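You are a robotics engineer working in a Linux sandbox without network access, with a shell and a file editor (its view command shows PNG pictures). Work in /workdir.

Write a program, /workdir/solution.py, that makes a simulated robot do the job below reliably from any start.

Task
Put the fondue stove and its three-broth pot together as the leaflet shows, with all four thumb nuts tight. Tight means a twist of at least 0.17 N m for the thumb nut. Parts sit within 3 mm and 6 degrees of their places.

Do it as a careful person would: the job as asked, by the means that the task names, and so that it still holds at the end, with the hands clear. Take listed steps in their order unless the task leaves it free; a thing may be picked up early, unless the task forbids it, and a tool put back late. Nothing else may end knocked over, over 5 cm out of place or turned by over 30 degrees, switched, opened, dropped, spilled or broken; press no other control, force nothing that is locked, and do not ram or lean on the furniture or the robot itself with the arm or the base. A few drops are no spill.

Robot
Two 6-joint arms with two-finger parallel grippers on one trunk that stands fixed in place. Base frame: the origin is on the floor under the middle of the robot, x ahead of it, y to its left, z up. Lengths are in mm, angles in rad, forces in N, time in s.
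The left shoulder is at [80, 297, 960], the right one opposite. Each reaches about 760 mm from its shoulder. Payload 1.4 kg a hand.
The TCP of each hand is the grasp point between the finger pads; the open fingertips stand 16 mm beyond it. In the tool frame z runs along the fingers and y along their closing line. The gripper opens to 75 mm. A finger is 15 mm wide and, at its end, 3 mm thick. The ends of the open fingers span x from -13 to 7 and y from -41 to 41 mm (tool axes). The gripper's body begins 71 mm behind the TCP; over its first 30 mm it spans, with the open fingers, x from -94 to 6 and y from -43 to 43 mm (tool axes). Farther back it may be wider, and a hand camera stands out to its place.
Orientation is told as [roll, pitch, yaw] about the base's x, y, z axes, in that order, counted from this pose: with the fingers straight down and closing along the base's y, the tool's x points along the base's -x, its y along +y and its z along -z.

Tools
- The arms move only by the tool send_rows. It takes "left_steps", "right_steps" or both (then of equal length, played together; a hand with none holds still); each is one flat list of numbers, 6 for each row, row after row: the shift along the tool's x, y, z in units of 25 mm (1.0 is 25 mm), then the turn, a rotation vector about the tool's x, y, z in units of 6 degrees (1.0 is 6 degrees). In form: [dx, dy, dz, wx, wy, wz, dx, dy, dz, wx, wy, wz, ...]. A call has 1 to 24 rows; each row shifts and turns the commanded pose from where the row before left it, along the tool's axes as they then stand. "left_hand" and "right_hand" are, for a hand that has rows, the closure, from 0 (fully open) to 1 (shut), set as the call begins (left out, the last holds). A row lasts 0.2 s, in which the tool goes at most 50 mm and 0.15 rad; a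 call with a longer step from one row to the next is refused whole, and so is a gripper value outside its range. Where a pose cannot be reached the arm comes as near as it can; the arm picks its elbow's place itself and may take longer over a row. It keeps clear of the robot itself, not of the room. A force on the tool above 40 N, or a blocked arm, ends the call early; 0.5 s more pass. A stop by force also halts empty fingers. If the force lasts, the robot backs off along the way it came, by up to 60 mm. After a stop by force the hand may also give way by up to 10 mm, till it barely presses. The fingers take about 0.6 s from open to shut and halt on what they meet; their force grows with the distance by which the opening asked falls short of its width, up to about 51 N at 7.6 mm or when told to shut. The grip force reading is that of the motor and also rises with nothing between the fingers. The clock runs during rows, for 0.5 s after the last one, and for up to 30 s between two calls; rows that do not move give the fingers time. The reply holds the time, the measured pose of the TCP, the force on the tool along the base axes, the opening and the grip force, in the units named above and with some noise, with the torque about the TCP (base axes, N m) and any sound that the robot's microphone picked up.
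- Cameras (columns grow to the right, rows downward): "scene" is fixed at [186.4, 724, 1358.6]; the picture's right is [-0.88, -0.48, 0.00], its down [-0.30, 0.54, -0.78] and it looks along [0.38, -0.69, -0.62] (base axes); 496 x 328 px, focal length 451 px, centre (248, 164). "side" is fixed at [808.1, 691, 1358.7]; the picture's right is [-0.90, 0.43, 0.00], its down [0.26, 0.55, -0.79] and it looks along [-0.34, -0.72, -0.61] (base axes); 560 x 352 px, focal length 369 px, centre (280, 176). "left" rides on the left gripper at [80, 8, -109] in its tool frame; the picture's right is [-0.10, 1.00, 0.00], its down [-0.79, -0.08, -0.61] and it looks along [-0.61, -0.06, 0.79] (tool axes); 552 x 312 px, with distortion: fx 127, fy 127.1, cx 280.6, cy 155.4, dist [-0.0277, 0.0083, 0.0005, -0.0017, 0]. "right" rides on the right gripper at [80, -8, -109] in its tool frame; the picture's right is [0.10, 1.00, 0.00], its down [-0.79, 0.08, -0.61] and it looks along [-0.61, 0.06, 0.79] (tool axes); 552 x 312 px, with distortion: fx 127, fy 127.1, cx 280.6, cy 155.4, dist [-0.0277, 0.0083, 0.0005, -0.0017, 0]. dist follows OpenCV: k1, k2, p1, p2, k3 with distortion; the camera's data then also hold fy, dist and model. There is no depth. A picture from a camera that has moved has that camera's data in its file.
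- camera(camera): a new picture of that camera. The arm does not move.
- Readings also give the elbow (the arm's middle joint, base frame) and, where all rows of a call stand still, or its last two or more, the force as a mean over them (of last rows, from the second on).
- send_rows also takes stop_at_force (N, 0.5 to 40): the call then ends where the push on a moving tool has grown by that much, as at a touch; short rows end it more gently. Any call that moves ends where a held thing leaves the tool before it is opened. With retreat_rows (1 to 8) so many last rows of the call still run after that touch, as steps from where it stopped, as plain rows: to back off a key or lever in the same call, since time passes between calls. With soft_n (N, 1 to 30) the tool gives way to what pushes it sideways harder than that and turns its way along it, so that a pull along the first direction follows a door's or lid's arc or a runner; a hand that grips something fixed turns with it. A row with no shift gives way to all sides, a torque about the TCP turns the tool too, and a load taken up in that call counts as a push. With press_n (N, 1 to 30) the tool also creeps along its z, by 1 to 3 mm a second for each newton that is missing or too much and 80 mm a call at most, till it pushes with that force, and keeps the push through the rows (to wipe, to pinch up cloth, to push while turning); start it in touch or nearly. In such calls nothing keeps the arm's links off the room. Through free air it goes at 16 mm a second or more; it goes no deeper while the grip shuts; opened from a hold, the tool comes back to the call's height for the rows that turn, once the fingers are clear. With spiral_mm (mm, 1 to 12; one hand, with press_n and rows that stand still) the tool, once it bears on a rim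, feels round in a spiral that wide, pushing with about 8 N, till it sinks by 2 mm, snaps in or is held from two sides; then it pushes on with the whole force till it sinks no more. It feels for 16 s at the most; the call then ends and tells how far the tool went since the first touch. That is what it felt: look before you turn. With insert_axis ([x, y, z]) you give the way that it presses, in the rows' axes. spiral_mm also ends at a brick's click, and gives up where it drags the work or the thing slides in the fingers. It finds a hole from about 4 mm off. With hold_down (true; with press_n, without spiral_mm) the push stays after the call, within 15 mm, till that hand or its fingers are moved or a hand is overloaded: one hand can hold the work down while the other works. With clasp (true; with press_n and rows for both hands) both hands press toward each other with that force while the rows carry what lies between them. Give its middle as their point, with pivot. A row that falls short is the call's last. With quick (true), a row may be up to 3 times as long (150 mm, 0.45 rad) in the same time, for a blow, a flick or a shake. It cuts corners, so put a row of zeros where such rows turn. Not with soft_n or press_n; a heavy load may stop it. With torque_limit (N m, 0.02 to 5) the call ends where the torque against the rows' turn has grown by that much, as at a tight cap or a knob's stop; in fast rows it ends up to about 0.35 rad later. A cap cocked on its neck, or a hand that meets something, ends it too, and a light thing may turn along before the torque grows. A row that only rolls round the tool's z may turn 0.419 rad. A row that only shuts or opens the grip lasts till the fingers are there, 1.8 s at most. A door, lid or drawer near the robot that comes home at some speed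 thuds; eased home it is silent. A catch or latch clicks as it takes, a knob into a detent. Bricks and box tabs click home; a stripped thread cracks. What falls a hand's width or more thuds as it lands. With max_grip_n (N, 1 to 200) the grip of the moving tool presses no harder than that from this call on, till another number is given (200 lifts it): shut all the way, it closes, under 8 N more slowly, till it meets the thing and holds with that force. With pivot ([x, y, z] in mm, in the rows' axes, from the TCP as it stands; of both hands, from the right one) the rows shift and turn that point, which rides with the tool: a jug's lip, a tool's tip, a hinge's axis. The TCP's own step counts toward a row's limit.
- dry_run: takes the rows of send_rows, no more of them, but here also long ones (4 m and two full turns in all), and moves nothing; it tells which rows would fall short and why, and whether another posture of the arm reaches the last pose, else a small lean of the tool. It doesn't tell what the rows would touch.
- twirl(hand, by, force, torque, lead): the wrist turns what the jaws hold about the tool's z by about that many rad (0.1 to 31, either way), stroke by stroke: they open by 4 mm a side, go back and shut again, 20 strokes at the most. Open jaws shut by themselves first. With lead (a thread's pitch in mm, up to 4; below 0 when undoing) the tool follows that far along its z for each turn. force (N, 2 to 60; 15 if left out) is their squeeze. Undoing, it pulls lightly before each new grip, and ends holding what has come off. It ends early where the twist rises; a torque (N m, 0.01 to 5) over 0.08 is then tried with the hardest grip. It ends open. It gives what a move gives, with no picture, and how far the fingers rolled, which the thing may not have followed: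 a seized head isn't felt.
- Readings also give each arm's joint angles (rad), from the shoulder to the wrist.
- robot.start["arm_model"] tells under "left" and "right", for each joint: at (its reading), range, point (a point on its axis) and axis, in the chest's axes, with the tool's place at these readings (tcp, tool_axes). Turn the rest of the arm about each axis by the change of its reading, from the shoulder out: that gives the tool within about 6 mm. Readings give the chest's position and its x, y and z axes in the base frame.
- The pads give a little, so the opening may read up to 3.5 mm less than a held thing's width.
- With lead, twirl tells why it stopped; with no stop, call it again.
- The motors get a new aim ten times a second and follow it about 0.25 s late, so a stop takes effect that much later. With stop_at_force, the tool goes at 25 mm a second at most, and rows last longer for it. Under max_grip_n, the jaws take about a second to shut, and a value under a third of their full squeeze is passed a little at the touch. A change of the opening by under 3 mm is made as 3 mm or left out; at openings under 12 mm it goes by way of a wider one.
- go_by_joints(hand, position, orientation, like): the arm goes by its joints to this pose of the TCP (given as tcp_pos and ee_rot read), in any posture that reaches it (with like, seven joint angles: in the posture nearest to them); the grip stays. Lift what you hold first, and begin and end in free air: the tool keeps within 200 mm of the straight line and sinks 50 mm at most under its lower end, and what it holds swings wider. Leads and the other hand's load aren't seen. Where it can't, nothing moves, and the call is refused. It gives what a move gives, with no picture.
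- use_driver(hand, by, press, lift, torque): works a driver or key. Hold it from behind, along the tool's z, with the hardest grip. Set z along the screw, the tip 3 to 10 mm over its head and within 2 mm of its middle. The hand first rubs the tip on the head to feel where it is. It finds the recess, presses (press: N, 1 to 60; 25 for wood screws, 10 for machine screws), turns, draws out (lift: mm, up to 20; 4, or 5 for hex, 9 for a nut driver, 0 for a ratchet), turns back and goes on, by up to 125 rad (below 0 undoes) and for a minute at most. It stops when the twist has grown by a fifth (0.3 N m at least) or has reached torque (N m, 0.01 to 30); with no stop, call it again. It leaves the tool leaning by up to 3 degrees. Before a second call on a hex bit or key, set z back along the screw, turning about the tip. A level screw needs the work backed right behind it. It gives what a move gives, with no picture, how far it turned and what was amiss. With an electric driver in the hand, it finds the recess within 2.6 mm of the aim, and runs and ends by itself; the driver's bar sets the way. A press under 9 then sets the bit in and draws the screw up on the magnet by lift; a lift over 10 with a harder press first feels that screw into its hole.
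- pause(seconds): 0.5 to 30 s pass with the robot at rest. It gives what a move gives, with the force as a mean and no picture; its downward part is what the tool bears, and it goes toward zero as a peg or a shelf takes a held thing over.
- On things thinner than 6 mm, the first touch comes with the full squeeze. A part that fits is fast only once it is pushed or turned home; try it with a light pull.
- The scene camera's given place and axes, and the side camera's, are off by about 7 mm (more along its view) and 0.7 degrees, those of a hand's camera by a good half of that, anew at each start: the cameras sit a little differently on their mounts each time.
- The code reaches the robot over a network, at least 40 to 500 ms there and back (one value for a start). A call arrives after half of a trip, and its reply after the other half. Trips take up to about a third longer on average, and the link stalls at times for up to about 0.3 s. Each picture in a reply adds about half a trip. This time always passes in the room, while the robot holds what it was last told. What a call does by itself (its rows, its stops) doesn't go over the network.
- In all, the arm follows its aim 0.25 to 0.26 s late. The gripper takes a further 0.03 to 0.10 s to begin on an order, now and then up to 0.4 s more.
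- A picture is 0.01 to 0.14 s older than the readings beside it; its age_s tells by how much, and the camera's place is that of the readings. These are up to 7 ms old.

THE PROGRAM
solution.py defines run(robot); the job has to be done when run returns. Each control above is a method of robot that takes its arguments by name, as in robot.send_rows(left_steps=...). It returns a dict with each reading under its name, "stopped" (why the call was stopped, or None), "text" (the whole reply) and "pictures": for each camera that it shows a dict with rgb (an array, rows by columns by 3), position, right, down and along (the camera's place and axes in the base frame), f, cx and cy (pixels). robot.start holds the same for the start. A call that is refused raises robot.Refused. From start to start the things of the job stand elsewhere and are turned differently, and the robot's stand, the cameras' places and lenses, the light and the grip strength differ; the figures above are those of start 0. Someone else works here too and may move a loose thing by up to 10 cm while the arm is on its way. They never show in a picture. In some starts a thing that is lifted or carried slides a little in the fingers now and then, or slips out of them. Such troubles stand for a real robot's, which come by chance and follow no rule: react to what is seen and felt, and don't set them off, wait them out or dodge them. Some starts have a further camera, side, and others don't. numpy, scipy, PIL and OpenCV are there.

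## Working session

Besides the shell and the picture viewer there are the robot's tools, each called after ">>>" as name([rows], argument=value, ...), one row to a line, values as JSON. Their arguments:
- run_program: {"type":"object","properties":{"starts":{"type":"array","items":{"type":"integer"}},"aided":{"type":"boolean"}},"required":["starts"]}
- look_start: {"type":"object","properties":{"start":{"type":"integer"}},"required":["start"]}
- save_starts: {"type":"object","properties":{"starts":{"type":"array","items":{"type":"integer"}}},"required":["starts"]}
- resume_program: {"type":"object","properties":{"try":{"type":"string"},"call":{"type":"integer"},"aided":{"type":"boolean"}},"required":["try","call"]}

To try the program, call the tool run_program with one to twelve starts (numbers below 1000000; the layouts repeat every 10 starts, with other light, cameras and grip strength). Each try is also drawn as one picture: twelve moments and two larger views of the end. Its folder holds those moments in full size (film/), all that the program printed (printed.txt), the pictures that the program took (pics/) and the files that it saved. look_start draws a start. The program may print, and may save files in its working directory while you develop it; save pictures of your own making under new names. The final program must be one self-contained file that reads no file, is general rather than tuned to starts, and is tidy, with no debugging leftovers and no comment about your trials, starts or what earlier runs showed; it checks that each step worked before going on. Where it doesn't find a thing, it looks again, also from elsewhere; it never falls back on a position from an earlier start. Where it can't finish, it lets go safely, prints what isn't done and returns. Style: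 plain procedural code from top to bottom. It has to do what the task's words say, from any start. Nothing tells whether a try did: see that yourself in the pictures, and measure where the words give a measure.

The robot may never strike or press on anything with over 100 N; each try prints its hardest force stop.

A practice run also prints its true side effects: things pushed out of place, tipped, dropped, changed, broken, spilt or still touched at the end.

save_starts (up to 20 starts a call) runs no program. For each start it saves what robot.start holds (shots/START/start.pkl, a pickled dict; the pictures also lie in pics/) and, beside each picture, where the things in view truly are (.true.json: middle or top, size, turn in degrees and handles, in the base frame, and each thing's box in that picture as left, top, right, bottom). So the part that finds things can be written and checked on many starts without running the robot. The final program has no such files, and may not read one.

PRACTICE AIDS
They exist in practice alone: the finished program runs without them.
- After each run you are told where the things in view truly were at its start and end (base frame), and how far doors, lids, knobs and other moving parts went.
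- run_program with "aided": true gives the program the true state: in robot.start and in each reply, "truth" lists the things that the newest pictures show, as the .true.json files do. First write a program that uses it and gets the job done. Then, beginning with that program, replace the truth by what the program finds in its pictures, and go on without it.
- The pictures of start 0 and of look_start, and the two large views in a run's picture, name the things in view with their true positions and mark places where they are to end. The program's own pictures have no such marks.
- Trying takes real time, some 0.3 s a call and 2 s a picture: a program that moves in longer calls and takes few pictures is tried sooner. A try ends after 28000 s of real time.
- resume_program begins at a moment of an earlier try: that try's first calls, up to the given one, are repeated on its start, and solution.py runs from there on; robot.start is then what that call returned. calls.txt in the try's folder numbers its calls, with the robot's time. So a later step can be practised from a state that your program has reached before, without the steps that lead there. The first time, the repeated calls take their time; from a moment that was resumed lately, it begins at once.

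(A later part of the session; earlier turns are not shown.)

```bash
cd /workdir; cat src/i_work.py z_run.py devlog.py
```

```text
# ---------------------------------------------------------------- handling parts


def state(part):
    return f"{part['kind']} {part['support']:.2f}/{part['shown']:.0f}"


def approach(part, arm, grip, opening):
    """Brings the open fingers round a part, guided by the hand's camera."""
    facts, name = GRIPS[part["kind"]], arm["name"]
    WORLD["tried"].append(pose_of(part) @ grip)
    travel(arm, shifted(pose_of(part) @ grip, UP * 45), opening)
    for height in (min(facts["top"] - facts["low"] + 4, 30), 0):
        before = pose_of(part)
        unsettle(part, doubts(4, 0, 0, 4) if height else doubts(1, 0, 0, 1))
        view = look(name, WIDE)
        regain(part, view, doubts(5, 0, 0, 5))
        note(" hover", state(part), gap(pose_of(part), before)[[0, 1, 5]] * [1, 1, 1 / DEG])
        if absent(part):
            rise(arm, 30)
            look_for(part, arm, view)
            check(False, f"the {part['kind']} was not where it had been")
        check(norm(gap(pose_of(part), before) * LEVER) < 40, f"the {part['kind']} has moved")
        goal = shifted(pose_of(part) @ grip, UP * height)
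        glide({name: [goal]}, pace=10)
        settle(arm, goal, 2 if height else 1.5, 2 if height else 3)
        check(gap(tool(arm), goal)[2] < 5, f"the fingers don't get round the {part['kind']}")
    note(" at", err(inv(grip) @ inv(pose_of(part)) @ tool(arm)))


def grasp(part, arm, grip, opening):
    width = GRIPS[part["kind"]]["width"]
    approach(part, arm, grip, opening)
    set_jaws(arm, 0)
    arm["held"] = arm["width"]
    note(" width", arm["width"], WORLD["reply"][arm["name"] + "_grasp_force"])
    check(max(width - 5, 0.4) < arm["width"] < width + 4, f"the grip on the {part['kind']} is not right")


def look_at_load(arm, slide, droop=0.2):
    """Looks how the held part sits; it may have slid down between the pads, swung in them or drooped to one side."""
    part, pose = arm["load"], tool(arm)
    unsettle(part, slide * np.array([0.3, 0.1, 1, droop * DEG, 1.3 * DEG, 0.3 * DEG]), upright(*pose[:3, 3], bearing(pose[:3, 1]) - 90 * DEG))
    view = look(arm["name"], WIDE if slide > 1 else (4, 3, 2, 2))
    regain(part, view, doubts(3, 4, 6, 4), pose[:3, 3])
    return view


def sunk(part):
    """How far a part on the stove has to rise to be free of its seat."""
    seat = SEATS[part["kind"]]
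    near = norm(middle_of(part)[:2] - middle_of(PARTS[0])[:2]) < 110
    return near * max(0, TABLE + seat["height"] + seat["entry"] - pose_of(part)[2, 3])


def pick(plan):
    """Takes hold of a part as planned and lifts it."""
    part, arm, grip, slant = plan["part"], plan["arm"], plan["grip"], plan.get("slant", 0)
    if "end" in plan:
        reset(part, pose_of(part) @ plan["end"], doubts(4, 0.1, 0.1, 4))
    grasp(part, arm, inv(pose_of(part)) @ swung(part, grip, slant) @ grip, GRIPS[part["kind"]]["opening"] + 40 * abs(slant))
    pose = swung(part, grip, slant)
    aside = (inv(tool(arm)) @ pose @ grip)[1, 3]
    part["offset"] = inv(pose_of(part["carrier"])) @ shifted(pose, -aside * tool(arm)[:3, 1])
    unsettle(part, doubts(1 + 5 * abs(slant), 0.2, 0.5, 1 + 3 * lying(part)))
    regain(part, look(arm["name"], WIDE if lying(part) else (5, 4, 3, 2, 2)), doubts(2, 1, 4, 6), tool(arm)[:3, 3])
    if not on_stove(part):
        part["came_from"] = pose_of(part)
    hand_over(part, arm)
    arm["load"], part["seat"] = part, None
    note(" shut", state(part), err(part["offset"] @ grip))
    arm["lag_cov"][:, 0, 0] += (0.3 * DEG) ** 2
    rise(arm, 35 + sunk(part))
    look_at_load(arm, 1.5, 1.5 if "wall" in GRIPS[part["kind"]] else 0.3)
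    note(" lifted", state(part), err(part["offset"] @ grip), arm["width"], WORLD["reply"][arm["name"] + "_ft_force"])


def held_at(part, pose, height=0.0):
    """The TCP's pose with the held part so far above a pose."""
    return shifted(pose, UP * height) @ inv(part["offset"])


def steer(arm, place, tries=6):
    """Brings the foot of the held part very close to a place."""
    for _ in range(tries):
        foot = pose_of(arm["load"])[:3, 3]
        if norm((place - foot) * [1, 1, 0.4]) < 0.6:
            break
        creep(arm, foot, place - foot)


def sink(arm, place, depth):
    """Lowers the held part from a place in small steps, till it is stopped or has gone so deep."""
    foot, owed = pose_of(arm["load"])[:3, 3], 0
    while owed < 2.2 and foot[2] > place[2] - depth:
        aside = (place - foot)[:2] * (foot[2] > place[2] - 2.5)
        creep(arm, foot, np.r_[aside, -1.8])
        above, foot = foot, pose_of(arm["load"])[:3, 3]
        owed = 0.75 * owed + 1.8 - (above - foot)[2]


def let_go(arm, opening):
    """Takes the push off the fingers, opens them and lifts them away."""
    glide({arm["name"]: [shifted(tool(arm), UP * 0.3)]}, free=False)
    if arm["load"]:
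        hand_over(arm["load"], None)
    arm["load"] = None
    set_jaws(arm, opening)
    arm["lag_cov"][:, 0, 0] += (0.3 * DEG) ** 2
    rise(arm, 42)


def set_down(arm, spot):
    """Stands or lays the held part at a spot on the table."""
    part = arm["load"]
    travel(arm, held_at(part, spot, 30))
    look_at_load(arm, 1.5)
    glide({arm["name"]: [held_at(part, spot, 5)]}, pace=10)
    settle(arm, held_at(part, spot, 5), 2.5, 1)
    sink(arm, spot[:3, 3] + 5 * UP, 6)
    let_go(arm, GRIPS[part["kind"]]["opening"])
    reset(part, shifted(spot, (pose_of(part) - spot)[:3, 3] * [1, 1, 0]), doubts(3, 0.1, 0.1, 3))
    view = look(arm["name"], WIDE)
    regain(part, view, doubts(5, 0, 0, 5))
    note(" parked", state(part), err(inv(spot) @ pose_of(part)))
    if absent(part):
        look_for(part, arm, view)


def hook(plan):
    """Pulls a hollow part nearer with the fingertips behind its wall."""
    part, arm = plan["part"], plan["arm"]
    pull = gap(plan["goal"], pose_of(part))[:3] * [1, 1, 0]
    approach(part, arm, plan["grip"], 3)
    glide({arm["name"]: [shifted(tool(arm), 1.1 * pull)]}, pace=5, free=False)
    glide({arm["name"]: [shifted(tool(arm), 40 * UP - 0.1 * pull)]}, pace=10, free=False)
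    set_jaws(arm, 75)
    look_for(part, arm, look(arm["name"], WIDE))


def stretch_at(places):
    """How far the arms have to reach for the farthest rod, with the base at each of the places."""
    reaches = [norm(places[..., None, :2] + CORNERS - arm["points"][0, :2]) for arm in ARMS.values()]
    return 0.8 * np.min(reaches, 0).max(-1) + 0.2 * np.mean(reaches, (0, -1))


def draw_base():
    """Pulls the base a little nearer by its front rods, if its back rods are hard to reach and the way is free."""
    base, loaded = PARTS[0], list(filter(on_stove, PARTS))
    place, edge = pose_of(base)[:3, 3], apply(pose_of(base), SKINS["base"][SKINS["base"][:, 2] == 0])
    if stretch_at(place) < 635 or WORLD["draws"] > 2:
        return
    shifts = lattice((-42, -30), (0, 30), 3)
    shifts = shifts[norm(shifts) < 43] + (WORLD["first_place"] - place) * [1, 1, 0]
    swept = edge + np.multiply.outer([0.3, 0.65, 1], shifts)[:, :, None]
    room = room_round(swept.reshape(-1, 3), *loaded).reshape(swept.shape[:3]).min((0, 2))
    gains = (stretch_at(place) - stretch_at(place + shifts)) * (room > 7)
    goal, grips = upright(*place + shifts[gains.argmax()]), {}
    for name, side in SIDES.items() if gains.max() > 15 else ():
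        holds = shifted(HOLDS["base"], (-67, 67 * side, 0))
        cost = pick_costs(base, holds)[name] + pose_costs(ARMS[name], goal @ holds, 30, known_parts(*loaded), base, 45)
        cost[side * np.sin(COURSES) > -0.3] = np.inf
        if np.isfinite(cost.min()):
            grips[name] = best_of(holds, cost)
    if len(grips) < 2:
        return
    note("draw base", f"{stretch_at(place):.0f}", err(pose_of(base)), shifts[gains.argmax()])
    WORLD["draws"] += 1
    for name, grip in grips.items():
        grasp(base, ARMS[name], grip, GRIPS["base"]["opening"])
    start = pose_of(base)
    before = {name: tool(arm) for name, arm in ARMS.items()}
    glide({name: [goal @ inv(start) @ pose] for name, pose in before.items()}, pace=4, free=False)
    moved = np.mean([gap(tool(arm), before[name])[:3] for name, arm in ARMS.items()], 0)
    base["offset"] = shifted(start, moved * [1, 1, 0])
    unsettle(base, doubts(4, 0, 0, 2))
    for arm in ARMS.values():
        let_go(arm, GRIPS["base"]["opening"])
        regain(base, look(arm["name"], WIDE), doubts(5, 0, 0, 3))
    note(" drawn", state(base), moved, err(pose_of(base)))


# ---------------------------------------------------------------- putting the stove together

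# Where a part is tried in turn, in mm along and across the camera's line of sight.
AIMS = [(0, 0), (2, 0), (-2, 0), (0, 1.5), (0, -1.5), (4, 0), (-4, 0)]


def look_at_stove(arm, doubt):
    """Looks where the base has slid to, and how the held part sits."""
    base, before = PARTS[0], pose_of(PARTS[0])
    unsettle(base, doubts(doubt, 0, 0, doubt / 2.5))
    view = look_at_load(arm, min(doubt / 2, 1.5)) if arm["load"] else look(arm["name"], WIDE)
    regain(base, view, doubts(5, 0, 0, 3))
    if base["shown"] > 30 and absent(base):
        find_near(base, [view])
        check(base["found"] and norm(gap(pose_of(base), before) * LEVER) < 30, "the base has moved")
    return view


def is_in(part, seat):
    """Whether the foot of a part is all round inside the mouth of its seat."""
    off, entry = gap(pose_of(part), place_of(seat)), seat["entry"]
    depth = entry - off[2] - min(entry / 12, 1) * seat["rim"] * norm(off[3:5])
    return norm(off[:2]) < 13 and depth > min(3.5, 0.5 * entry)


def take_as_in(part, seat):
    """Takes in that the foot of a part lies on the axis of its seat."""
    believe(part, place_of(seat), doubts(seat["play"] + 0.5, 1e3, 1e3, 1e3), named(seat["on"])[0])


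def where(part, seat):
    return state(part), gap(pose_of(part), shifted(place_of(seat), UP * seat["entry"])) / [1, 1, 1, DEG, DEG, DEG]


def feed_in(arm, seat):
    """Lowers the held part into the mouth of its seat. Where it meets the rim, it feels round, and then tries close by."""
    part, entry = arm["load"], seat["entry"]
    for aim in AIMS:
        settle(arm, held_at(part, place_of(seat), entry + 6), 1.3, 3)
        look_at_stove(arm, 1)
        settle(arm, held_at(part, place_of(seat), entry + 5), 1.6, 2)
        sight = bearing(pose_of(part)[:3, 3] - pose_of(CAMERAS[arm["name"]])[:3, 3])
        start = place_of(seat)[:3, 3] + rot(UP * sight) @ [*aim, entry + 3]
        steer(arm, start)
        note("  above", *where(part, seat))
        sink(arm, start, 3 + min(entry, 8))
        look_at_stove(arm, 1)
        note(" probe", *where(part, seat))
        if is_in(part, seat):
            return
        feel_round(arm)
        note("  felt", *where(part, seat))
        unsettle(PARTS[0], doubts(4, 0, 0, 2))
        if is_in(part, seat):
            take_as_in(part, seat)
        look_at_stove(arm, 2.5)
        note(" spiral", *where(part, seat), state(PARTS[0]), err(pose_of(PARTS[0]))[[0, 1, 5]])
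        if is_in(part, seat):
            return
        glide({arm["name"]: [shifted(tool(arm), UP * (5 + sunk(part)))]}, pace=5, free=False)
    check(False, f"the {part['kind']} doesn't go into its seat")


def lower(arm, seat):
    """Lets the held part down in its seat to just above its place, toward the stove's axis. Tells whether it got there."""
    part, rest = arm["load"], 0.08 * seat["entry"]
    for _ in range(4):
        height = gap(pose_of(part), place_of(seat))[2]
        if height < rest + 2:
            break
        take_as_in(part, seat)
        glide({arm["name"]: [held_at(part, place_of(seat), max(rest, height - 45))]}, pace=7, free=False)
        if height > 15:
            look_at_stove(arm, 1.5)
        note("  lower", *where(part, seat), WORLD["reply"][arm["name"] + "_ft_force"])
    down = gap(pose_of(part), place_of(seat))[2] < rest + 5
    if down and KINDS[part["kind"]]["count"] == 1:
        take_as_in(part, seat)
        steer(arm, apply(pose_of(PARTS[0]), seat["offset"][:3, 3]) + 0.5 * UP, 2)
        note("  centred", *where(part, seat))
    return down


def sits(part, seat):
    """Whether a part showed in its seat in the last picture."""
    off = gap(pose_of(part), place_of(seat))
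    turn = abs(off[5]) if KINDS[part["kind"]]["period"] else 0
    return (part["shown"] > 4 and part["support"] > 0.35 and norm(off[:2]) < 5 and turn < 4 * DEG
            and abs(off[2]) < 2.8 and norm(off[3:5]) < min(5 * DEG, 2.4 / seat["rim"]))


def put(arm, seat):
    """Carries the held part to its seat, lets it down and makes sure that it sits there."""
    part, base = arm["load"], PARTS[0]
    travel(arm, held_at(part, place_of(seat), seat["entry"] + 18))
    look_at_stove(arm, 3)
    note(" over", state(part), state(base), err(inv(place_of(seat)) @ pose_of(part)))
    feed_in(arm, seat)
    down = lower(arm, seat)
    let_go(arm, GRIPS[part["kind"]]["opening"])
    hand_over(part, base)
    if down:
        unsettle(part, doubts(3, 9, 3, 0))
        believe(part, place_of(seat), doubts(1, 0.1, 0.1, 1e3), base)
    for side in (0, 1, -1):
        unsettle(part, doubts(1, 1.5, 1.5, 2))
        if side:
            go_aside(arm, middle_of(part), side)
        view = look_at_stove(arm, 1.5 + abs(side))
        regain(part, view, doubts(4, 4 if down else 10, 4, 4))
        note(" left", state(part), gap(pose_of(part), place_of(seat)) / [1, 1, 1, DEG, DEG, DEG], state(base), err(pose_of(base))[[0, 1, 5]])
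        if sits(part, seat):
            believe(part, place_of(seat), doubts(seat["play"], 0.3, 0.2, 1e3), named(seat["on"])[0])
            part.update(seat=seat, turned=0)
            return
    if absent(part):
        look_for(part, arm, view)
    check(False, f"the {part['kind']} doesn't sit in its place")


def arc(nut, grip, start, end, step):
    """The TCP's poses as it goes clockwise round a nut, from the angle start to end."""
    count = int(abs(end - start) / step) + 1
    return [pose_of(nut) @ upright(0, 0, 1.5, -angle) @ grip for angle in np.linspace(start, end, count + 1)[1:]]


def tighten(nut):
    """Runs a nut down its thread, stroke by stroke, till its twist stops slow strokes again and again."""
    plan = best_strokes(nut)
    check(np.isfinite(plan["cost"]), "no hand can turn a nut")
    arm, grip, name = plan["arm"], plan["grip"], plan["arm"]["name"]
    note("tighten", name, f"span {plan['span'] / DEG:.0f} tilt {180 - lean_of(grip) / DEG:.0f} cost {plan['cost']:.1f}")
    WORLD["tried"].append(pose_of(nut) @ grip)
    travel(arm, shifted(pose_of(nut) @ grip, UP * 30), 38)
    unseen, angle, stops = np.inf, 0, 0
    while stops < (3 if nut["turned"] > 5.5 else 6):
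        check(nut["turned"] < 10, "a nut doesn't get tight")
        if unseen > 100 * DEG or stops:
            unsettle(nut, doubts(0, 0.5, 0, 0))
            look_at_stove(arm, 2)
            note("  seen", f"{nut['turned']:.1f}", state(nut), err(nut["offset"])[:3], state(PARTS[0]), err(pose_of(PARTS[0]))[[0, 1, 5]])
            unseen = 0
        way_back = arc(nut, grip, angle, 0, 7.5 * DEG)
        glide({name: way_back}, pace=40 if angle else 10)
        settle(arm, way_back[-1], 2, 2)
        set_jaws(arm, 20 if nut["turned"] < 5.5 else 0)
        check(21 < arm["width"] < 29, "the fingers miss a nut")
        before, step = tool(arm), 1.5 if stops else 4 if nut["turned"] > 5.5 else 7
        twist = TWIST if nut["turned"] < 7.5 else SLIPPING_TWIST
        stopped = glide({name: arc(nut, grip, 0, plan["span"], step * DEG)}, pace=40, free=False, torque_limit=twist)
        angle = -gap(tool(arm), before)[5]
        note("  stroke", f"{angle / DEG:.0f}", arm["width"], WORLD["reply"][name + "_grasp_force"], WORLD["reply"][name + "_moment"][2], WORLD["reply"][name + "_ft_force"])
        stops = (stops + 1 if angle < 25 * DEG else 1) if stopped else 0
        unseen += angle
        nut["turned"] += angle / (2 * np.pi)
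        nut["offset"][2, 3] = max(nut["offset"][2, 3] - angle / (2 * np.pi), NUT_DOWN)
        set_jaws(arm, 38)
    rise(arm, 40)
    unsettle(nut, doubts(0, 1, 0, 0))
    look_at_stove(arm, 2)
    note(" tight", f"{nut['turned']:.2f}", state(nut), err(nut["offset"])[:3])
    check(nut["offset"][2, 3] < NUT_DOWN + 2.5, "a nut is stuck on its thread")


def advance(seat):
    """Does the next thing toward filling a seat: fits a part, or first makes that possible."""
    parts = [part for part in named(seat["kind"]) if part["found"] and not part["seat"]]
    parts = [part for part in parts if on_stove(part)] or [part for part in parts if not lying(part)] or parts
    check(parts, f"no {seat['kind']} is to be seen")
    plan = best_move(parts, seat)
    if plan["cost"] > 14:
        plan = cheapest([plan, best_clearing(parts, seat)])
    check(np.isfinite(plan["cost"]), f"no grip takes the {seat['kind']} to its place")
    note(plan["move"], plan["part"]["kind"], plan["goal"][:2, 3], plan["arm"]["name"], f"cost {plan['cost']:.1f} tilt {180 - lean_of(plan['grip']) / DEG:.0f}", f"slant {plan['slant'] / DEG:.0f}" if "slant" in plan else "")
    if plan["move"] == "hook":
        hook(plan)
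    elif plan["move"] == "park":
        pick(plan)
        set_down(plan["arm"], plan["goal"])
    else:
        seat["offset"] = inv(pose_of(PARTS[0])) @ frame(apply(pose_of(PARTS[0]), seat["offset"][:3, 3]), plan["goal"][:3, :3])
        pick(plan)
        put(plan["arm"], seat)


def free_hands():
    """Puts down what is still held, looks for what has slipped out, and takes the fingers away from the parts."""
    for arm in ARMS.values():
        part = arm["load"]
        if holding(arm):
            rise(arm, 20 + sunk(part))
            set_down(arm, best_parking(arm))
        elif part:
            hand_over(part, None)
            arm["load"], part["found"] = None, False
            rise(arm, 40)
            set_jaws(arm, 75)
            look_for(part, arm, look(arm["name"], WIDE))
        elif arm["opening"] < 75 and tool(arm)[2, 3] < TABLE + 240:
            let_go(arm, max(arm["opening"], min(arm["width"] + 16, 75)))


def filled_by(seat):
    return next((part for part in PARTS if part["seat"] is seat and part["found"]), None)


def fill(seat):
    """Gets a seat filled, and a nut tight, in spite of mishaps. Tells whether that worked."""
    calm = True
    for _ in range(14):
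        try:
            if not calm:
                free_hands()
            review()
            search()
            calm = True
            if not any(leg["seat"] for leg in named("leg")):
                draw_base()
            if not filled_by(seat):
                advance(seat)
            if filled_by(seat):
                if seat["kind"] == "nut":
                    tighten(filled_by(seat))
                WORLD["tried"].clear()
                return True
        except Exception as trouble:
            print(f"Trouble with the {seat['kind']}: {trouble}")
            note("TROUBLE", trouble, "" if isinstance(trouble, RuntimeError) else _tb.format_exc()[-600:])
            calm = False
    return False


def list_seats():
    return [{**facts, "kind": kind, "done": False, "offset": upright(*spot, facts["height"], facts.get("yaw", 0))}
            for kind, facts in SEATS.items() for spot in (CORNERS if KINDS[kind]["count"] > 1 else [(0, 0)])]


def assemble():
    for seat in WORLD["seats"]:
        seat["done"] = seat["done"] or fill(seat)
        if not seat["done"]:
            break


def begin(robot):
    connect(robot)
    start_tracking(robot.start)
    WORLD.update(seats=list_seats(), tried=[], draws=0)
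    survey()
    WORLD["first_place"] = pose_of(PARTS[0])[:3, 3]


def withdraw():
    """Leaves the hands empty and clear of the table."""
    for _ in range(3):
        try:
            if not all(seat["done"] for seat in WORLD["seats"]):
                free_hands()
            for arm in ARMS.values():
                send_home(arm)
            return
        except Exception as trouble:
            print(f"Trouble in withdrawing: {trouble}")


def run(robot):
    try:
        begin(robot)
        assemble()
    except Exception as trouble:
        print(f"Trouble in looking about: {trouble}")
    withdraw()
    undone = [seat["kind"] for seat in WORLD["seats"] if not seat["done"]]
    print("Not done: " + ", ".join(undone) if undone else "The stove is put together.")

# ---- development wrapper (not in the final program)
import pickle as _pickle, time as _time, traceback as _tb
np.set_printoptions(precision=1, suppress=True, linewidth=170)
_LOG = []; _NOTES = []; _SEEN = {}
def err(P): return np.r_[P[:3, 3], rotvec(P) / DEG]
def note(*a): _NOTES.append(f'{len(_LOG) - 1} ' + ' '.join(' '.join(str(x).split()).replace('[ ', '[').replace(' ]', ']') if isinstance(x, np.ndarray) else str(x) for x in a))
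def _strip(r):
    r = dict(r); r['pictures'] = {c: {k: v for k, v in p.items() if k != 'rgb'} for c, p in r.get('pictures', {}).items()}
    return r
class _Spy:
    def __init__(s, robot): s.r = robot; s.start = robot.start; s.Refused = robot.Refused; _LOG.append(('start', {}, _strip(robot.start)))
    def __getattr__(s, n):
        def f(**k):
            r = getattr(s.r, n)(**k); _LOG.append((n, k, _strip(r)))
            if r.get('stopped'): note('STOP', r['stopped'])
            if 'out of reach' in r.get('text', ''): note('REACH', r['text'].split('out of reach')[1][35:140])
            return r
        return f
_digest = digest
def digest(view, *a):
    _digest(view, *a); arm = view['camera']['carrier']
    _SEEN[len(_LOG) - 1] = dict(pose=view['pose'], tool=tool(arm) if arm else None, things=[(t['kind'], t['pose'], t.get('support'), t.get('shown'), t['offset'][1, 3]) for t in scene_for(view)])
_fill = fill
def fill(seat):
    if _LOG[-1][0] != 'start': _pickle.dump(({k: v for k, v in WORLD.items() if k not in ('robot', 'reply')}, ARMS, CAMERAS, PARTS), open(f'state_{len(_LOG) - 1 + _BASE}.pkl', 'wb'))
    return _fill(seat)
_BASE = 0; _STATE = None
#STATE
if _STATE:
    import base64 as _b64, zlib as _z
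    def begin(robot):
        w, a, c, p = _pickle.loads(_z.decompress(_b64.b64decode(_STATE)))
        WORLD.update(w, robot=robot); ARMS.update(a); CAMERAS.update(c); PARTS[:] = p
        for part in PARTS: part['shape'] = SHAPES[part['kind']]
        for seat in WORLD['seats']:
            if not seat['done']: seat.update(SEATS[seat['kind']]); seat['offset'][2, 3] = seat['height']
_run = run
def run(robot):
    t0 = _time.time(); c0 = _time.process_time()
    try: _run(_Spy(robot))
    except BaseException: print(_tb.format_exc()[-900:])
    finally:
        _pickle.dump(_LOG, open('log.pkl', 'wb')); _pickle.dump(_SEEN, open('seen.pkl', 'wb')); open('notes.txt', 'w').write('\n'.join(_NOTES) + '\n')
        print('DEV calls', len(_LOG), 'pics', sum(n == 'camera' for n, k, r in _LOG), 'real', round(_time.time() - t0), 'cpu', round(_time.process_time() - c0))
```

```bash
cd /workdir; cat src/b0_solids.py src/b1_shapes.py src/b2_kinds.py src/h_survey.py
```

```text
# ---------------------------------------------------------------- shapes
# A look has a colour, on a table of brightness 160, and spreads of log brightness and of two hues.
# The first four are vague: they may be brighter or darker than what lies beside them.

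LOOKS = {"unknown": ((100, 100, 100), (9, 9, 9)), "blind": ((100, 100, 100), (9, 9, 9)),
         "mirror": ((105, 105, 112), (0.9, 0.07, 0.09)), "rod": ((105, 105, 112), (0.9, 0.07, 0.09)),
         "table": ((160, 160, 157), (0.6, 0.06, 0.08)), "black": ((30, 30, 31), (0.5, 0.12, 0.12)),
         "finger": ((40, 40, 40), (0.5, 0.12, 0.12)), "slate": ((82, 85, 90), (0.4, 0.06, 0.07)),
         "steel": ((108, 108, 115), (0.55, 0.05, 0.07)),
         "dim": ((84, 84, 91), (0.55, 0.05, 0.07)), "blue": ((42, 72, 118), (0.6, 0.25, 0.35)),
         "paste": ((65, 140, 205), (0.5, 0.2, 0.25)), "brass": ((108, 85, 37), (0.6, 0.12, 0.22)),
         "wood": ((108, 81, 57), (0.5, 0.1, 0.14)), "hole": ((45, 32, 18), (0.9, 0.3, 0.4)),
         "red": ((100, 47, 45), (0.5, 0.35, 0.2)), "cream": ((120, 114, 99), (0.5, 0.07, 0.08))}
LOOK = {name: k for k, name in enumerate(LOOKS)}
VAGUE = np.arange(len(LOOKS)) < 4
COLOURS, SPREADS = np.array(list(LOOKS.values())).swapaxes(0, 1)


def lathe(profile, looks, at=(0, 0)):
    """A turned solid: its profile of (radius, height) runs outward below and upward outside."""
    profile = np.array(profile, float)
    low, high = profile[:, 1].min(), profile[:, 1].max()
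    at = np.array([at[0], at[1], 0.0])
    circles = profile[:-1] if np.all(profile[0] == profile[-1]) else profile
    return {"profile": profile, "at": at, "circles": circles[circles[:, 0] > 0],
            "looks": np.array([LOOK[name] for name in looks]),
            "middle": at + UP * (low + high) / 2, "reach": np.hypot(profile[:, 0].max(), (high - low) / 2)}


def block(corners, look):
    """A convex solid round its corners."""
    corners = np.array(corners, float)
    hull = ConvexHull(corners)
    edges = [corners[np.delete(face, j)] for k, face in enumerate(hull.simplices)
             for j, other in enumerate(hull.neighbors[k])
             if other > k and hull.equations[k, :3] @ hull.equations[other, :3] < 0.9999]
    middle = corners.mean(0)
    return {"planes": np.unique(hull.equations.round(6), axis=0), "edges": edges, "corners": corners,
            "looks": np.array([LOOK[look]]), "middle": middle, "reach": norm(corners - middle).max()}


def slab(middle, half, look, yaw=0.0):
    signs = np.array([(x, y, z) for x in (-1, 1) for y in (-1, 1) for z in (-1, 1)])
    return block(apply(upright(*middle, yaw), signs * half), look)


def mirrored(corners, side, look):
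    return [block([(x, side * y, z) for x, y, z in corners], look)]


CORNERS = np.array([(67.0, 67.0), (67.0, -67.0), (-67.0, 67.0), (-67.0, -67.0)])
SHAPES = {
    "base": [slab((0, 0, 9), (87.5, 87.5, 9), "slate"), lathe([(48.5, 18.05), (0, 18.05)], ["mirror"])]
            + [lathe([(3, 18), (3, 119), (0, 119)], ["rod"] * 2, corner) for corner in CORNERS],
    "dish": [lathe([(0, 0), (47, 0), (47, 20), (44, 20), (44, 4), (34, 4), (34, 10.5), (30.7, 10), (30.7, 4), (0, 4)],
                   ["mirror", "mirror", "steel", "dim", "dim", "dim", "steel", "dim", "dim"])],
    "cup": [lathe([(0, 0), (29, 0), (29, 28), (26, 28), (26, 4), (0, 4)], ["black"] * 5)],
    "tin": [lathe([(0, 0), (25, 0), (25, 37), (21.3, 38), (0, 38)], ["blue", "blue", "blue", "paste"])],
    "cover": [lathe([(26, 0), (29, 0), (29, 19), (13.3, 19), (13.3, 16), (26, 16), (26, 0)], ["brass"] * 6)],
    "snuffer": [lathe([(7.8, 8.7), (7.8, 22), (0, 22)], ["black"] * 2),
                lathe([(0, 0), (12, 0), (12, 4), (25, 7), (25, 8.4), (0, 8.8)], ["dim"] * 3 + ["steel"] * 2)],
    "leg": [lathe([(4.4, 0), (10.3, 0), (10.8, 0.5), (10.8, 79.5), (10.3, 80), (4.4, 80), (4.4, 0)], ["wood"] * 5 + ["hole"])],
    "ring": [lathe([(57, 0), (76.3, 0), (76.3, 10), (57, 10), (57, 0)], ["black"] * 4)]
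            + [lathe([(4, 0), (12.5, 0), (12.5, 10), (4, 10), (4, 0)], ["black"] * 4, corner) for corner in CORNERS]
            + [slab((*0.84 * corner, 5), (7, 7, 5), "black", bearing(corner)) for corner in CORNERS],
    "nut": [lathe([(3, 0), (11.3, 0), (12.5, 1.2), (12.5, 11.8), (11.3, 13), (3, 13), (3, 0)], ["brass"] * 5 + ["hole"])],
    "pot": [lathe([(0, 0), (55, 0), (55, 7), (66, 7), (70, 12), (70, 90), (67.5, 90), (67, 11), (0, 11)],
                  ["red"] * 6 + ["cream"] * 2)]
           + [slab((side * 84, 0, 69), (16, 15, 5), "black") for side in (-1, 1)],
    "divider": [lathe([(0, 76), (8.5, 76), (8.5, 96), (0, 96)], ["black"] * 3)]
               + [slab(33 * heading(turn) + 33 * UP, (33, 1, 33), "mirror", turn) for turn in np.radians([0, 120, 240])],
    "guard": [lathe([(63, 0), (66, 0), (66, 7.5), (72, 9), (47, 13), (47, 23), (43.5, 23), (43.5, 7.5), (63, 7.5), (63, 0)],
                    ["rod"] * 3 + ["mirror"] * 4 + ["rod"] * 2)],
}
FINGER_TIP = [(7, 0, 16), (7, 2.3, 16), (-4, 0, 16), (-4, 2, 16), (-16, 0, 3.6), (-16, 2, 3.6)]
FINGER_WAIST = [(7, 0, -10.7), (7, 7.2, -10.7), (-25.3, 0, -10.7), (-25.3, 3, -10.7)]
FINGER_ROOT = [(7, 0, -48), (7, 22.7, -48), (-49, 0, -48), (-49, 10, -48)]
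FINGER_MOUNT = [(x, y, z) for x in (9, -90) for y in (-2, 28) for z in (-46, -75)]
FINGER_HULL = FINGER_MOUNT + [(x, y, 22) for x in (12, -12) for y in (-5, 9)]
FINGERS = {side: mirrored(FINGER_TIP + FINGER_WAIST, side, "finger") + mirrored(FINGER_WAIST + FINGER_ROOT, side, "finger")
           + mirrored(FINGER_MOUNT, side, "blind") for side in (-1, 1)}
FINGER_BLINDS = {side: mirrored(FINGER_HULL, side, "blind") for side in (-1, 1)}
HAND = [slab((-43, 0, -80), (53, 50, 23), "blind"), slab((-43, 0, -150), (34, 34, 50), "blind")]
HAND_CAMERA = {side: [block(apply(frame((86.7, 8 * side, -117.7), rot((0, -0.66, 0))), slab((0, 0, 0), (15, 15, 15), "blind")["corners"]),
                            "blind"), slab((40, 5 * side, -118), (50, 12, 9), "blind")] for side in (-1, 1)}

# foot: radius on the table; period: degrees after which it looks the same (0: round);
# sure, likely: the scores that count as a find in one picture and in several.
KINDS = {
    "base": dict(count=1, foot=87, period=90, sure=0.42, likely=0.3),
    "pot": dict(count=1, foot=63, period=180, sure=0.33, likely=0.22),
    "ring": dict(count=1, foot=75, period=90, sure=0.45, likely=0.35),
    "tin": dict(count=1, foot=25, period=0, sure=0.4, likely=0.3),
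    "cover": dict(count=1, foot=29, period=0, sure=0.4, likely=0.3),
    "cup": dict(count=1, foot=29, period=0, sure=0.5, likely=0.35),
    "snuffer": dict(count=1, foot=25, period=0, sure=0.5, likely=0.3),
    "dish": dict(count=1, foot=45, period=0, sure=0.4, likely=0.24),
    "guard": dict(count=1, foot=72, period=0, sure=0.4, likely=0.22),
    "leg": dict(count=4, foot=11, period=0, sure=0.4, likely=0.27),
    "nut": dict(count=4, foot=12, period=0, sure=0.4, likely=0.3),
    "divider": dict(count=1, foot=20, period=120, sure=0.4, likely=0.28),
}
ROOM = (230, -640), (870, 540)

# width: what lies between the pads; opening: on the way there; low, top: the heights between which the pads hold;
# wall: for a part that is held by its wall, that wall's radius.
GRIPS = {
    "base": dict(width=6, opening=30, low=42, top=70),
    "dish": dict(width=3, opening=17, low=8, top=20, wall=45.5),
    "cup": dict(width=58, opening=75, low=11, top=28),
    "tin": dict(width=50, opening=67, low=27, top=38),
    "cover": dict(width=58, opening=75, low=3, top=19),
    "snuffer": dict(width=15, opening=33, low=10, top=22),
    "leg": dict(width=22, opening=42, low=45, top=80),
    "ring": dict(width=18.5, opening=36, low=1.5, top=10, wall=66),
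    "nut": dict(width=25, opening=42, low=1.5, top=13),
    "pot": dict(width=4, opening=22, low=58, top=90, wall=68.5),
    "divider": dict(width=17, opening=35, low=74, top=96),
    "guard": dict(width=4, opening=20, low=15, top=23, wall=45),
}

# The leaflet's steps in order. height: of the part's place above the table; entry: how far above that place it first
# meets its seat; rim: the radius at which it does; play: the room that the seat leaves; yaw: its turn on the base.
SEATS = {
    "dish": dict(on="base", height=12, entry=6, rim=47, play=1.5),
    "cup": dict(on="dish", height=16, entry=6.5, rim=29, play=1.5),
    "tin": dict(on="cup", height=20, entry=24, rim=25, play=1),
    "cover": dict(on="tin", height=44, entry=14, rim=26, play=1),
    "snuffer": dict(on="cover", height=59, entry=4, rim=12, play=1.2),
    "leg": dict(on="base", height=18, entry=101, rim=4, play=1.2),
    "ring": dict(on="base", height=98, entry=21, rim=80, play=0.8),
    "nut": dict(on="base", height=114, entry=5, rim=3, play=0.2),
    "pot": dict(on="ring", height=100, entry=8, rim=55, play=1.8, yaw=90 * DEG),
    "divider": dict(on="pot", height=112, entry=79, rim=50, play=1.2),
    "guard": dict(on="pot", height=183, entry=8, rim=60, play=1.5),
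}
NUT_DOWN = 108.0  # the height of a nut that bears on the ring
TWIST = 0.33  # N m; well above what counts as tight, as the joints' friction shows in the reading
SLIPPING_TWIST = 0.24  # N m; asked for once the pads must be slipping round a nut

# ---------------------------------------------------------------- looking about

# Where the left and the right hand look from: x, y, z, course and tilt in degrees.
STATIONS = [((390, 220, 1000, -15, 25), (390, -260, 1000, 15, 25)),
            ((430, 330, 930, 5, 22), (430, -100, 930, 10, 22)),
            ((560, 240, 930, -5, 32), (560, -290, 930, -10, 32)),
            ((430, 80, 930, -15, 22), (380, -320, 930, -20, 18)),
            ((290, 270, 940, 0, 5), (290, -130, 940, 10, 5))]
PLAINEST_FIRST = [("base", "pot", "ring"), ("tin", "cover", "cup", "leg"), ("dish", "guard", "snuffer", "nut", "divider")]
WIDE = (7, 6, 5, 4, 3, 2, 2)


def look(name, reaches=(5, 4, 3, 2, 2)):
    view = take_view(name)
    digest(view, reaches)
    for part in known_parts():
        if part["shown"] > 12 and norm(middle_of(part) - view["pose"][:3, 3]) > 130:
            part["missed"] = (part["missed"] + (part["support"] < 0.15)) * (part["support"] < 0.4)
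    return view


def missing(*kinds):
    return [part for part in named(*(kinds or KINDS)) if not part["found"]]


def survey():
    """Finds all the parts, and learns meanwhile how the arms' readings err."""
    for kind, facts in KINDS.items():
        for _ in range(facts["count"]):
            part = {"kind": kind, "shape": SHAPES[kind], "carrier": None, "offset": np.eye(4), "found": False, "seat": None}
            PARTS.append(enlist(part, np.zeros(6)))
    views = []
    for places in STATIONS:
        glide({name: [station(*place)] for name, place in zip(SIDES, places)})
        for name in SIDES:
            view = take_view(name)
            if not views:
                find(named("ring", "tin", "cover", "leg", "base"), [view], "sure", 60)
            elif len(views) == 1:
                align(view)
            digest(view, WIDE)
            views.append(view)
        if len(views) == 2:
            find(missing("base", "pot", "cup"), recall(views), "sure", 8)
    for kinds in PLAINEST_FIRST:
        find(named(*kinds), recall(views))
    points = np.concatenate([apply(pose_of(part), SKINS[part["kind"]]) for part in known_parts()])
    WORLD.update(patch=(points.min(0), points.max(0)), hull=ConvexHull(points[:, :2]).equations)
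    note("survey", " ".join(f"{p['kind'][:3]}{p['score'] * 100:.0f}" for p in PARTS))


def absent(part):
    """Whether the last picture should have shown a part and didn't."""
    return part["shown"] > 4 and part["support"] < 0.3


def regain(part, view, doubt, pivot=None):
    """Where a part fits a view badly, tries whether it has shifted or turned by more than its edges can be followed."""
    if not part["found"] or part["shown"] < 4 or part["support"] > 0.7:
        return
    support, cov, items = part["support"], WORLD["cov"].copy(), [dict(item) for item in WORLD["items"]]
    pivot, dice = frame(middle_of(part) if pivot is None else pivot), np.random.default_rng(0)
    for scale in (1, 0.5, 0.25):
        things = scene_for(view)
        edges = expected_edges(view, things, [k for k, thing in enumerate(things) if thing is part], 4)
        moves = nudged(pivot, dice.normal(size=(1500, 6)) * doubt * scale) @ inv(pivot)
        points = edges["world"][:, None, None] @ np.swapaxes(moves[:, :3, :3], 1, 2)
        strength = edge_strength(view, edges, project(view, points[:, :, 0] + moves[:, :3, 3]), 1 + scale)
        best = moves[(edges["worth"] @ np.clip(strength, 0, 0.25)).argmax()]
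        part["offset"] = inv(pose_of(part["carrier"])) @ best @ pose_of(part)
    unsettle(part, doubt / 2, pivot)
    digest(view, (3, 2, 2))
    note("  regain", part["kind"], f"{support:.2f} {part['support']:.2f}")
    if part["support"] < support + 0.12:
        WORLD["cov"] = cov
        for item, before in zip(WORLD["items"], items):
            item.update(before)
        move_view(view, pose_of(view["camera"]))


def find_near(part, views):
    """Seeks a part on the table round the place where it was."""
    place = middle_of(part)[:2]
    find([part], views, "sure", patch=(place - 140, place + 140), fallen=True)
    note("  find near", part["kind"], f"{part['score']:.2f}", middle_of(part)[:2] - place, f"lean {lean_of(pose_of(part)) / DEG:.0f}")
    if part["found"]:
        digest(views[-1])


def go_aside(arm, place, side):
    """Takes a hand to where its camera sees a place from above and from one side."""
    away = (place - arm["points"][0]) * [1, 1, 0]
    course = bearing(away) + side * 25 * DEG
    tallest = max(apply(pose_of(part), SKINS[part["kind"]])[:, 2].max() for part in known_parts())
    spot = arm["points"][0] + unit(away) * np.clip(norm(away), 380, 630) - 70 * heading(course)
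    poses = frame(np.r_[spot[:2], tallest + 55], aimed(course, TILTS))
    travel(arm, best_of(poses, strain(arm, poses) + 3 * TILTS), 75)


def look_for(part, arm, *views):
    """Seeks a part round the place where it was, in the given views and in two more."""
    place, views, part["found"] = middle_of(part), list(views), False
    for side in (1, -1):
        go_aside(arm, place, side)
        views.append(look(arm["name"], WIDE))
    find_near(part, views)


def review():
    """Follows up the loose parts that have failed to show in several pictures."""
    for part in known_parts(PARTS[0]):
        if not part["carrier"] and part["missed"] > 2:
            note("  review", part["kind"], middle_of(part))
            look_for(part, min(ARMS.values(), key=lambda arm: norm(middle_of(part) - arm["points"][0])))


def search():
    """Looks all over the table for the parts whose places aren't known."""
    views = []
    for places in STATIONS:
        for name, place in zip(SIDES, places):
            if missing():
                travel(ARMS[name], station(*place), 75)
                views.append(look(name, WIDE))
        if missing():
            parts = missing()
            find(parts, recall(views), "likely" if places is STATIONS[-1] else "sure", fallen=True)
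            note("  search", [(part["kind"], round(part["score"], 2), middle_of(part).round().tolist()) for part in parts])
```

```bash
cd /workdir; cat src/e_track.py; cat nt.sh st.py wd.py rp.py
```

```text
# ---------------------------------------------------------------- where things are
# One Kalman filter holds the arms' errors, the cameras' mounts and the parts. Each camera and part
# has an offset from its carrier: the room (None), an arm or the stove's base.

PLAY = np.array([1.5, 1.5, 1.5, 0.3 * DEG, 0.3 * DEG, 0.3 * DEG])
CAMERAS = {}
PARTS = []


def doubts(across, height, lean, yaw):
    return np.array([across, across, height, lean * DEG, lean * DEG, yaw * DEG])


def enlist(item, doubt):
    size = len(WORLD["cov"])
    item["slot"] = np.arange(size, size + len(doubt))
    WORLD["cov"] = np.pad(WORLD["cov"], (0, len(doubt)))
    WORLD["items"].append(item)
    loosen(item, doubt)
    return item


def loosen(item, doubt):
    WORLD["cov"][item["slot"], item["slot"]] += np.square(doubt)


def unsettle(part, doubt, about=None):
    """Adds to the doubt of a part's pose; it is told in the axes of about, or in upright ones at the part's middle."""
    about = frame(middle_of(part)) if about is None else about
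    spread = inv(adjoint(pose_of(part))) @ adjoint(about) * doubt
    WORLD["cov"][np.ix_(part["slot"], part["slot"])] += spread @ spread.T


def reset(part, pose, doubt):
    """Forgets what was known of a part; it now rests in the room at about this pose."""
    part.update(carrier=None, offset=pose, found=True, missed=0)
    WORLD["cov"][part["slot"]] = WORLD["cov"][:, part["slot"]] = 0
    unsettle(part, doubt)


def pose_of(item):
    if item is None:
        return np.eye(4)
    return tool(item) if "joints" in item else pose_of(item["carrier"]) @ item["offset"]


def middle_of(part):
    return apply(pose_of(part), part["shape"][0]["middle"])


def motion_of(item):
    """How the item moves with each of the filter's unknowns."""
    if item is None:
        return np.zeros((6, len(WORLD["cov"])))
    motion = motion_of(item.get("carrier"))
    if "joints" in item:
        _, points, axes = forward(item, item["angles"] + item["errors"])
        motion[:, item["slot"][:6]] = np.hstack([np.cross(points, axes), axes]).T
    if "slot" in item:
        motion[:, item["slot"][-6:]] += adjoint(pose_of(item))
    return motion


def correct(step):
    for item in WORLD["items"]:
        own = step[item["slot"]]
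        key = "play" if "joints" in item else "offset"
        item[key] = item[key] @ frame(own[-6:-3], rot(own[-3:]))
        if "joints" in item:
            item["errors"] = item["errors"] + own[:6]


def age_play(arm, least=0.01):
    """What the pictures told of an arm's play holds only near where they were taken."""
    pose = forward(arm, arm["angles"])[0]
    kept = (1 - least) * np.exp(-(norm(gap(pose, arm["seen_at"]) * LEVER) / 300) ** 2)
    arm["seen_at"] = pose
    arm["play"] = frame(kept * arm["play"][:3, 3], rot(kept * rotvec(arm["play"])))
    WORLD["cov"][arm["slot"][6:]] *= kept
    WORLD["cov"][:, arm["slot"][6:]] *= kept
    loosen(arm, np.r_[np.zeros(6), PLAY * np.sqrt(1 - kept ** 2)])


def hand_over(item, carrier):
    """From now on the item moves with this carrier."""
    pose = pose_of(item)
    change = np.eye(len(WORLD["cov"]))
    change[item["slot"]] += inv(adjoint(pose)) @ (motion_of(item["carrier"]) - motion_of(carrier))
    WORLD["cov"] = change @ WORLD["cov"] @ change.T
    item.update(carrier=carrier, offset=inv(pose_of(carrier)) @ pose)


def believe(item, pose, doubt, seen_from=None):
    """Takes in that the item is at a pose, or appears there to a camera, within a doubt in its own axes."""
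    now = pose_of(item)
    step = inv(now) @ pose
    slopes = inv(adjoint(now)) @ (motion_of(item) - motion_of(seen_from))
    gain = WORLD["cov"] @ slopes.T @ inv(slopes @ WORLD["cov"] @ slopes.T + np.diag(np.square(doubt)))
    WORLD["cov"] -= gain @ slopes @ WORLD["cov"]
    correct(gain @ np.r_[step[:3, 3], rotvec(step)])


def start_tracking(start):
    WORLD.update(cov=np.zeros((0, 0)), items=[])
    CAMERAS.clear()
    PARTS.clear()
    for arm in ARMS.values():
        arm["seen_at"] = tool(arm)
        enlist(arm, np.r_[np.full(6, 1.6 * DEG), PLAY])
    for name, picture in start["pictures"].items():
        arm = ARMS.get(name)
        offset = inv(pose_of(arm)) @ make_view(picture)["pose"]
        CAMERAS[name] = enlist({"name": name, "carrier": arm, "offset": offset, "mount": offset},
                               doubts(2.7, 5.5, 0.25, 0.25) if arm else doubts(5, 10, 0.5, 0.5))


def fingers_of(arm):
    offsets = {side: frame((0, side * arm["width"] / 2, 0)) for side in (-1, 1)}
    return [{"kind": "finger", "carrier": arm, "shape": FINGERS[side], "offset": offset, "pose": tool(arm) @ offset}
            for side, offset in offsets.items()]


def blinds_of(arm, own):
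    """Rough shapes of an arm that hide what lies behind them."""
    blinds = [{"shape": HAND, "pose": tool(arm)}]
    if own:
        return blinds
    blinds += [{"shape": FINGER_BLINDS[side], "pose": finger["pose"]} for side, finger in zip((-1, 1), fingers_of(arm))]
    joints = forward(arm, arm["angles"] + arm["errors"])[1]
    for start, end in zip(joints[:-1], joints[1:]):
        axis = unit(end - start)
        side = unit(np.cross(axis, [0.3, 0.9, 0.1]))
        link = lathe([(0, -45), (52, -45), (52, norm(end - start) + 45), (0, norm(end - start) + 45)], ["blind"] * 3)
        blinds.append({"shape": [link], "pose": frame(start, np.column_stack([side, np.cross(axis, side), axis]))})
    return blinds


def take_view(name):
    camera = CAMERAS[name]
    view = make_view(WORLD["robot"].camera(camera=name)["pictures"][name])
    arm = camera["carrier"]
    if arm:
        view["angles"] = arm["angles"] = inverse(arm, view["pose"] @ inv(camera["mount"]), arm["angles"])[0]
        age_play(arm)
    view.update(camera=camera, pose=pose_of(camera), fingers=fingers_of(arm) if arm else [],
                blinds=[blind for other in ARMS.values() for blind in blinds_of(other, other is arm)])
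    return view


def move_view(view, pose):
    """Gives a view a better camera pose; what hides things from it goes along."""
    for blind in view["blinds"]:
        blind["pose"] = pose @ inv(view["pose"]) @ blind["pose"]
    for finger in view["fingers"]:
        finger["pose"] = pose @ inv(view["camera"]["offset"]) @ finger["offset"]
    view["pose"] = pose


def scene_for(view):
    """The parts whose places are known, with their poses brought up to date, and the camera's own fingers."""
    parts = [part for part in PARTS if part["found"]]
    for part in parts:
        part["pose"] = pose_of(part)
    return parts + view["fingers"]


def evidence(edges, misses, weights):
    """The normal equations that a thing's edges give for its motion; a common shift or swelling counts little."""
    slopes = np.column_stack([edges["slope"], np.cross(edges["world"], edges["slope"]),
                              edges["normal"], edges["outward"], misses])
    sums = slopes.T @ (slopes * weights[:, None])
    bias = np.diag([0.12, 0.12, 0.25]) ** 2
    sums -= sums[:, 6:9] @ inv(sums[6:9, 6:9] + inv(bias)) @ sums[6:9]
    return sums[:6, :6], sums[:6, 9]


def digest(view, reaches=(5, 4, 3, 2, 2)):
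    """Fits all that is known to the edges in a picture. Notes for each part how much of it showed as expected."""
    size = len(WORLD["cov"])
    total = np.zeros(size)
    for reach in reaches:
        things = scene_for(view)
        edges = expected_edges(view, things, range(len(things)))
        misses, weights = match_edges(view, edges, reach)
        robust = weights / (1 + (misses / (0.25 * reach)) ** 2) / 0.8 ** 2
        matrix, vector, camera = np.zeros((size, size)), np.zeros(size), motion_of(view["camera"])
        for k, thing in enumerate(things):
            own = edges["thing"] == k
            worth = edges["worth"][own]
            thing["shown"] = worth.sum()
            thing["support"] = (worth * (weights[own] > 0.3 * worth) * (abs(misses[own]) < 1)).sum() / max(worth.sum(), 1e-9)
            if own.sum() > 5 and (reach > 2 or thing["support"] > 0.35):
                square, line = evidence({key: value[own] for key, value in edges.items()}, misses[own], robust[own])
                motion = motion_of(thing) - camera
                matrix += motion.T @ square @ motion
                vector += motion.T @ line
        cov = np.linalg.solve(np.eye(size) + WORLD["cov"] @ matrix, WORLD["cov"])
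        step = cov @ (vector + matrix @ total) - total
        correct(step)
        total += step
        move_view(view, pose_of(view["camera"]))
    WORLD["cov"] = (cov + cov.T) / 2
# nt.sh run from to [extra grep -v pattern]: compact notes
grep -v "hover\| at \| width\| shut\|regain\|stroke\|  seen\|lifted\|over \|above\|felt\|lower\|centred\|torque grew\|it sank${4:+\|$4}" runs/$1*/notes.txt | awk -v a=${2:-0} -v b=${3:-99999} '$1>=a && $1<=b' | sed 's/; the commanded pose is now the measured one//; s/stopped in row//; s/np.float64//g; s/\. / /g; s/\.\]/]/g' | awk '$2=="peck"{n++; next} $2=="down"{printf "[%d pecks] ", n; n=0; next} {print}' | cut -c1-125
# st.py run [kinds]: one line per insertion
import sys,glob,re
rows={}
for f in sorted(glob.glob(f'runs/{sys.argv[1]}*/notes.txt')):
    s=re.search(r'start(\d+)',f)[1];cur=None
    for l in open(f):
        w=l.split();v=[float(x) for x in re.search(r'\[(.*?)\]',l)[1].split()] if len(w)>2 and w[1] in('probe','spiral','left') else None
        if len(w)<2: continue
        if w[1]=='fit': cur=[f'{s}@{w[0]}'];rows.setdefault(w[2],[]).append(cur)
        elif w[1] in('park','hook','tighten'): cur=None
        elif cur is not None and v:
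            if w[1]=='left': cur.append('L%.0f'%(v[0]**2+v[1]**2)**.5+('' if abs(v[2])<2.8 else 'z%.0f'%v[2]))
            else: cur.append(w[1][0]+'%.0f'%-v[2]+('' if (v[0]**2+v[1]**2)**.5<3 else 'o%.0f'%(v[0]**2+v[1]**2)**.5)+('' if (v[3]**2+v[4]**2)**.5<3 else 't%.0f'%(v[3]**2+v[4]**2)**.5))
        elif cur is not None and w[1]=='TROUBLE': cur.append('!');cur=None
for k,R in rows.items():
    if len(sys.argv)>2 and k not in sys.argv[2:]: continue
    easy=[r for r in R if len(r)==3 and r[1][0]=='p' and r[2][0]=='L' and '!' not in r];sp=[r for r in R if len(r)==4 and r[2][0]=='s' and r[3][0]=='L' and 't' not in r[2]]
    print(k,'direct',len(easy),'spiral',len(sp),'|',' | '.join(' '.join(r) for r in R if r not in easy and r not in sp and r[1:]!=['!']))
# wd.py run a b : per call: arm, rows, hand, width, grip force, tcp, force
import pickle,sys,glob,numpy as np
L=pickle.load(open(glob.glob(f'runs/{sys.argv[1]}*/log.pkl')[0],'rb'))
for lo,hi in zip(sys.argv[2::2],sys.argv[3::2]):
  for n in range(int(lo),int(hi)+1):
    name,k,r=L[n]
    if name=='camera': print(n,'cam',k['camera']);continue
    for a in('left','right'):
        if a+'_steps' in k: print(n,a[0],len(k[a+'_steps'])//6,'h%.2f'%k[a+'_hand'] if a+'_hand' in k else '',r[a+'_gripper_width'],r[a+'_grasp_force'],r[a+'_tcp_pos'],r[a+'_ft_force'],r[a+'_moment'][2],(r['stopped'] or '')[17:60])
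# exec(open('rp.py').read()); replay(run, upto) : replays a run's own program from its last checkpoint till call upto (exclusive)
import pickle,glob,os,re,sys,time
def _loadlog(run):
    L=pickle.load(open(f'runs/{run}/log.pkl','rb'))
    F={c:sorted(glob.glob(f'runs/{run}/pics/*_{c}.png'),key=lambda f:int(os.path.basename(f).split('_')[0])) for c in('left','right','scene','side')}
    for name,k,r in L:
        for c,p in r.get('pictures',{}).items(): p['file']=F[c].pop(0)
    return L
class _R:
    Refused=RuntimeError
    def __init__(s,L,n,upto,each): s.L,s.n,s.upto,s.each=L,n,upto,each;s.start=L[0][2]
    def __getattr__(s,name):
        def f(**k):
            s.n+=1
            if s.each: s.each(s.n,name,k)
            if s.n>=s.upto or s.L[s.n][0]!=name: raise SystemExit(s.n)
            r=s.L[s.n][2]
            for p in r.get('pictures',{}).values(): p['rgb']=cv2.imread(p['file'])[...,::-1]
            return r
        return f
def replay(run,upto,each=None,patch='',frm=None):
    global R
    exec(open(f'runs/{run}/solution.py').read().split('# ---- development wrapper')[0]+'\nimport traceback as _tb\ndef err(P): return np.r_[P[:3, 3], rotvec(P) / DEG]\ndef note(*a): pass\n'+patch,globals())
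    np.set_printoptions(precision=1,suppress=True,linewidth=170)
    L=_loadlog(run);n=max(k for k in (int(re.search(r'state_(\d+)',f)[1]) for f in glob.glob(f'runs/{run}/state_*.pkl')) if k<(frm or upto))
    w,a,c,p=pickle.load(open(f'runs/{run}/state_{n}.pkl','rb'));R=_R(L,n,upto,each);WORLD.clear();WORLD.update(w,robot=R,reply=L[n][2]);ARMS.update(a);CAMERAS.update(c);PARTS[:]=p
    try: assemble()
    except SystemExit as e:
        if e.code!=upto: print('replay diverged at',e.code)
```

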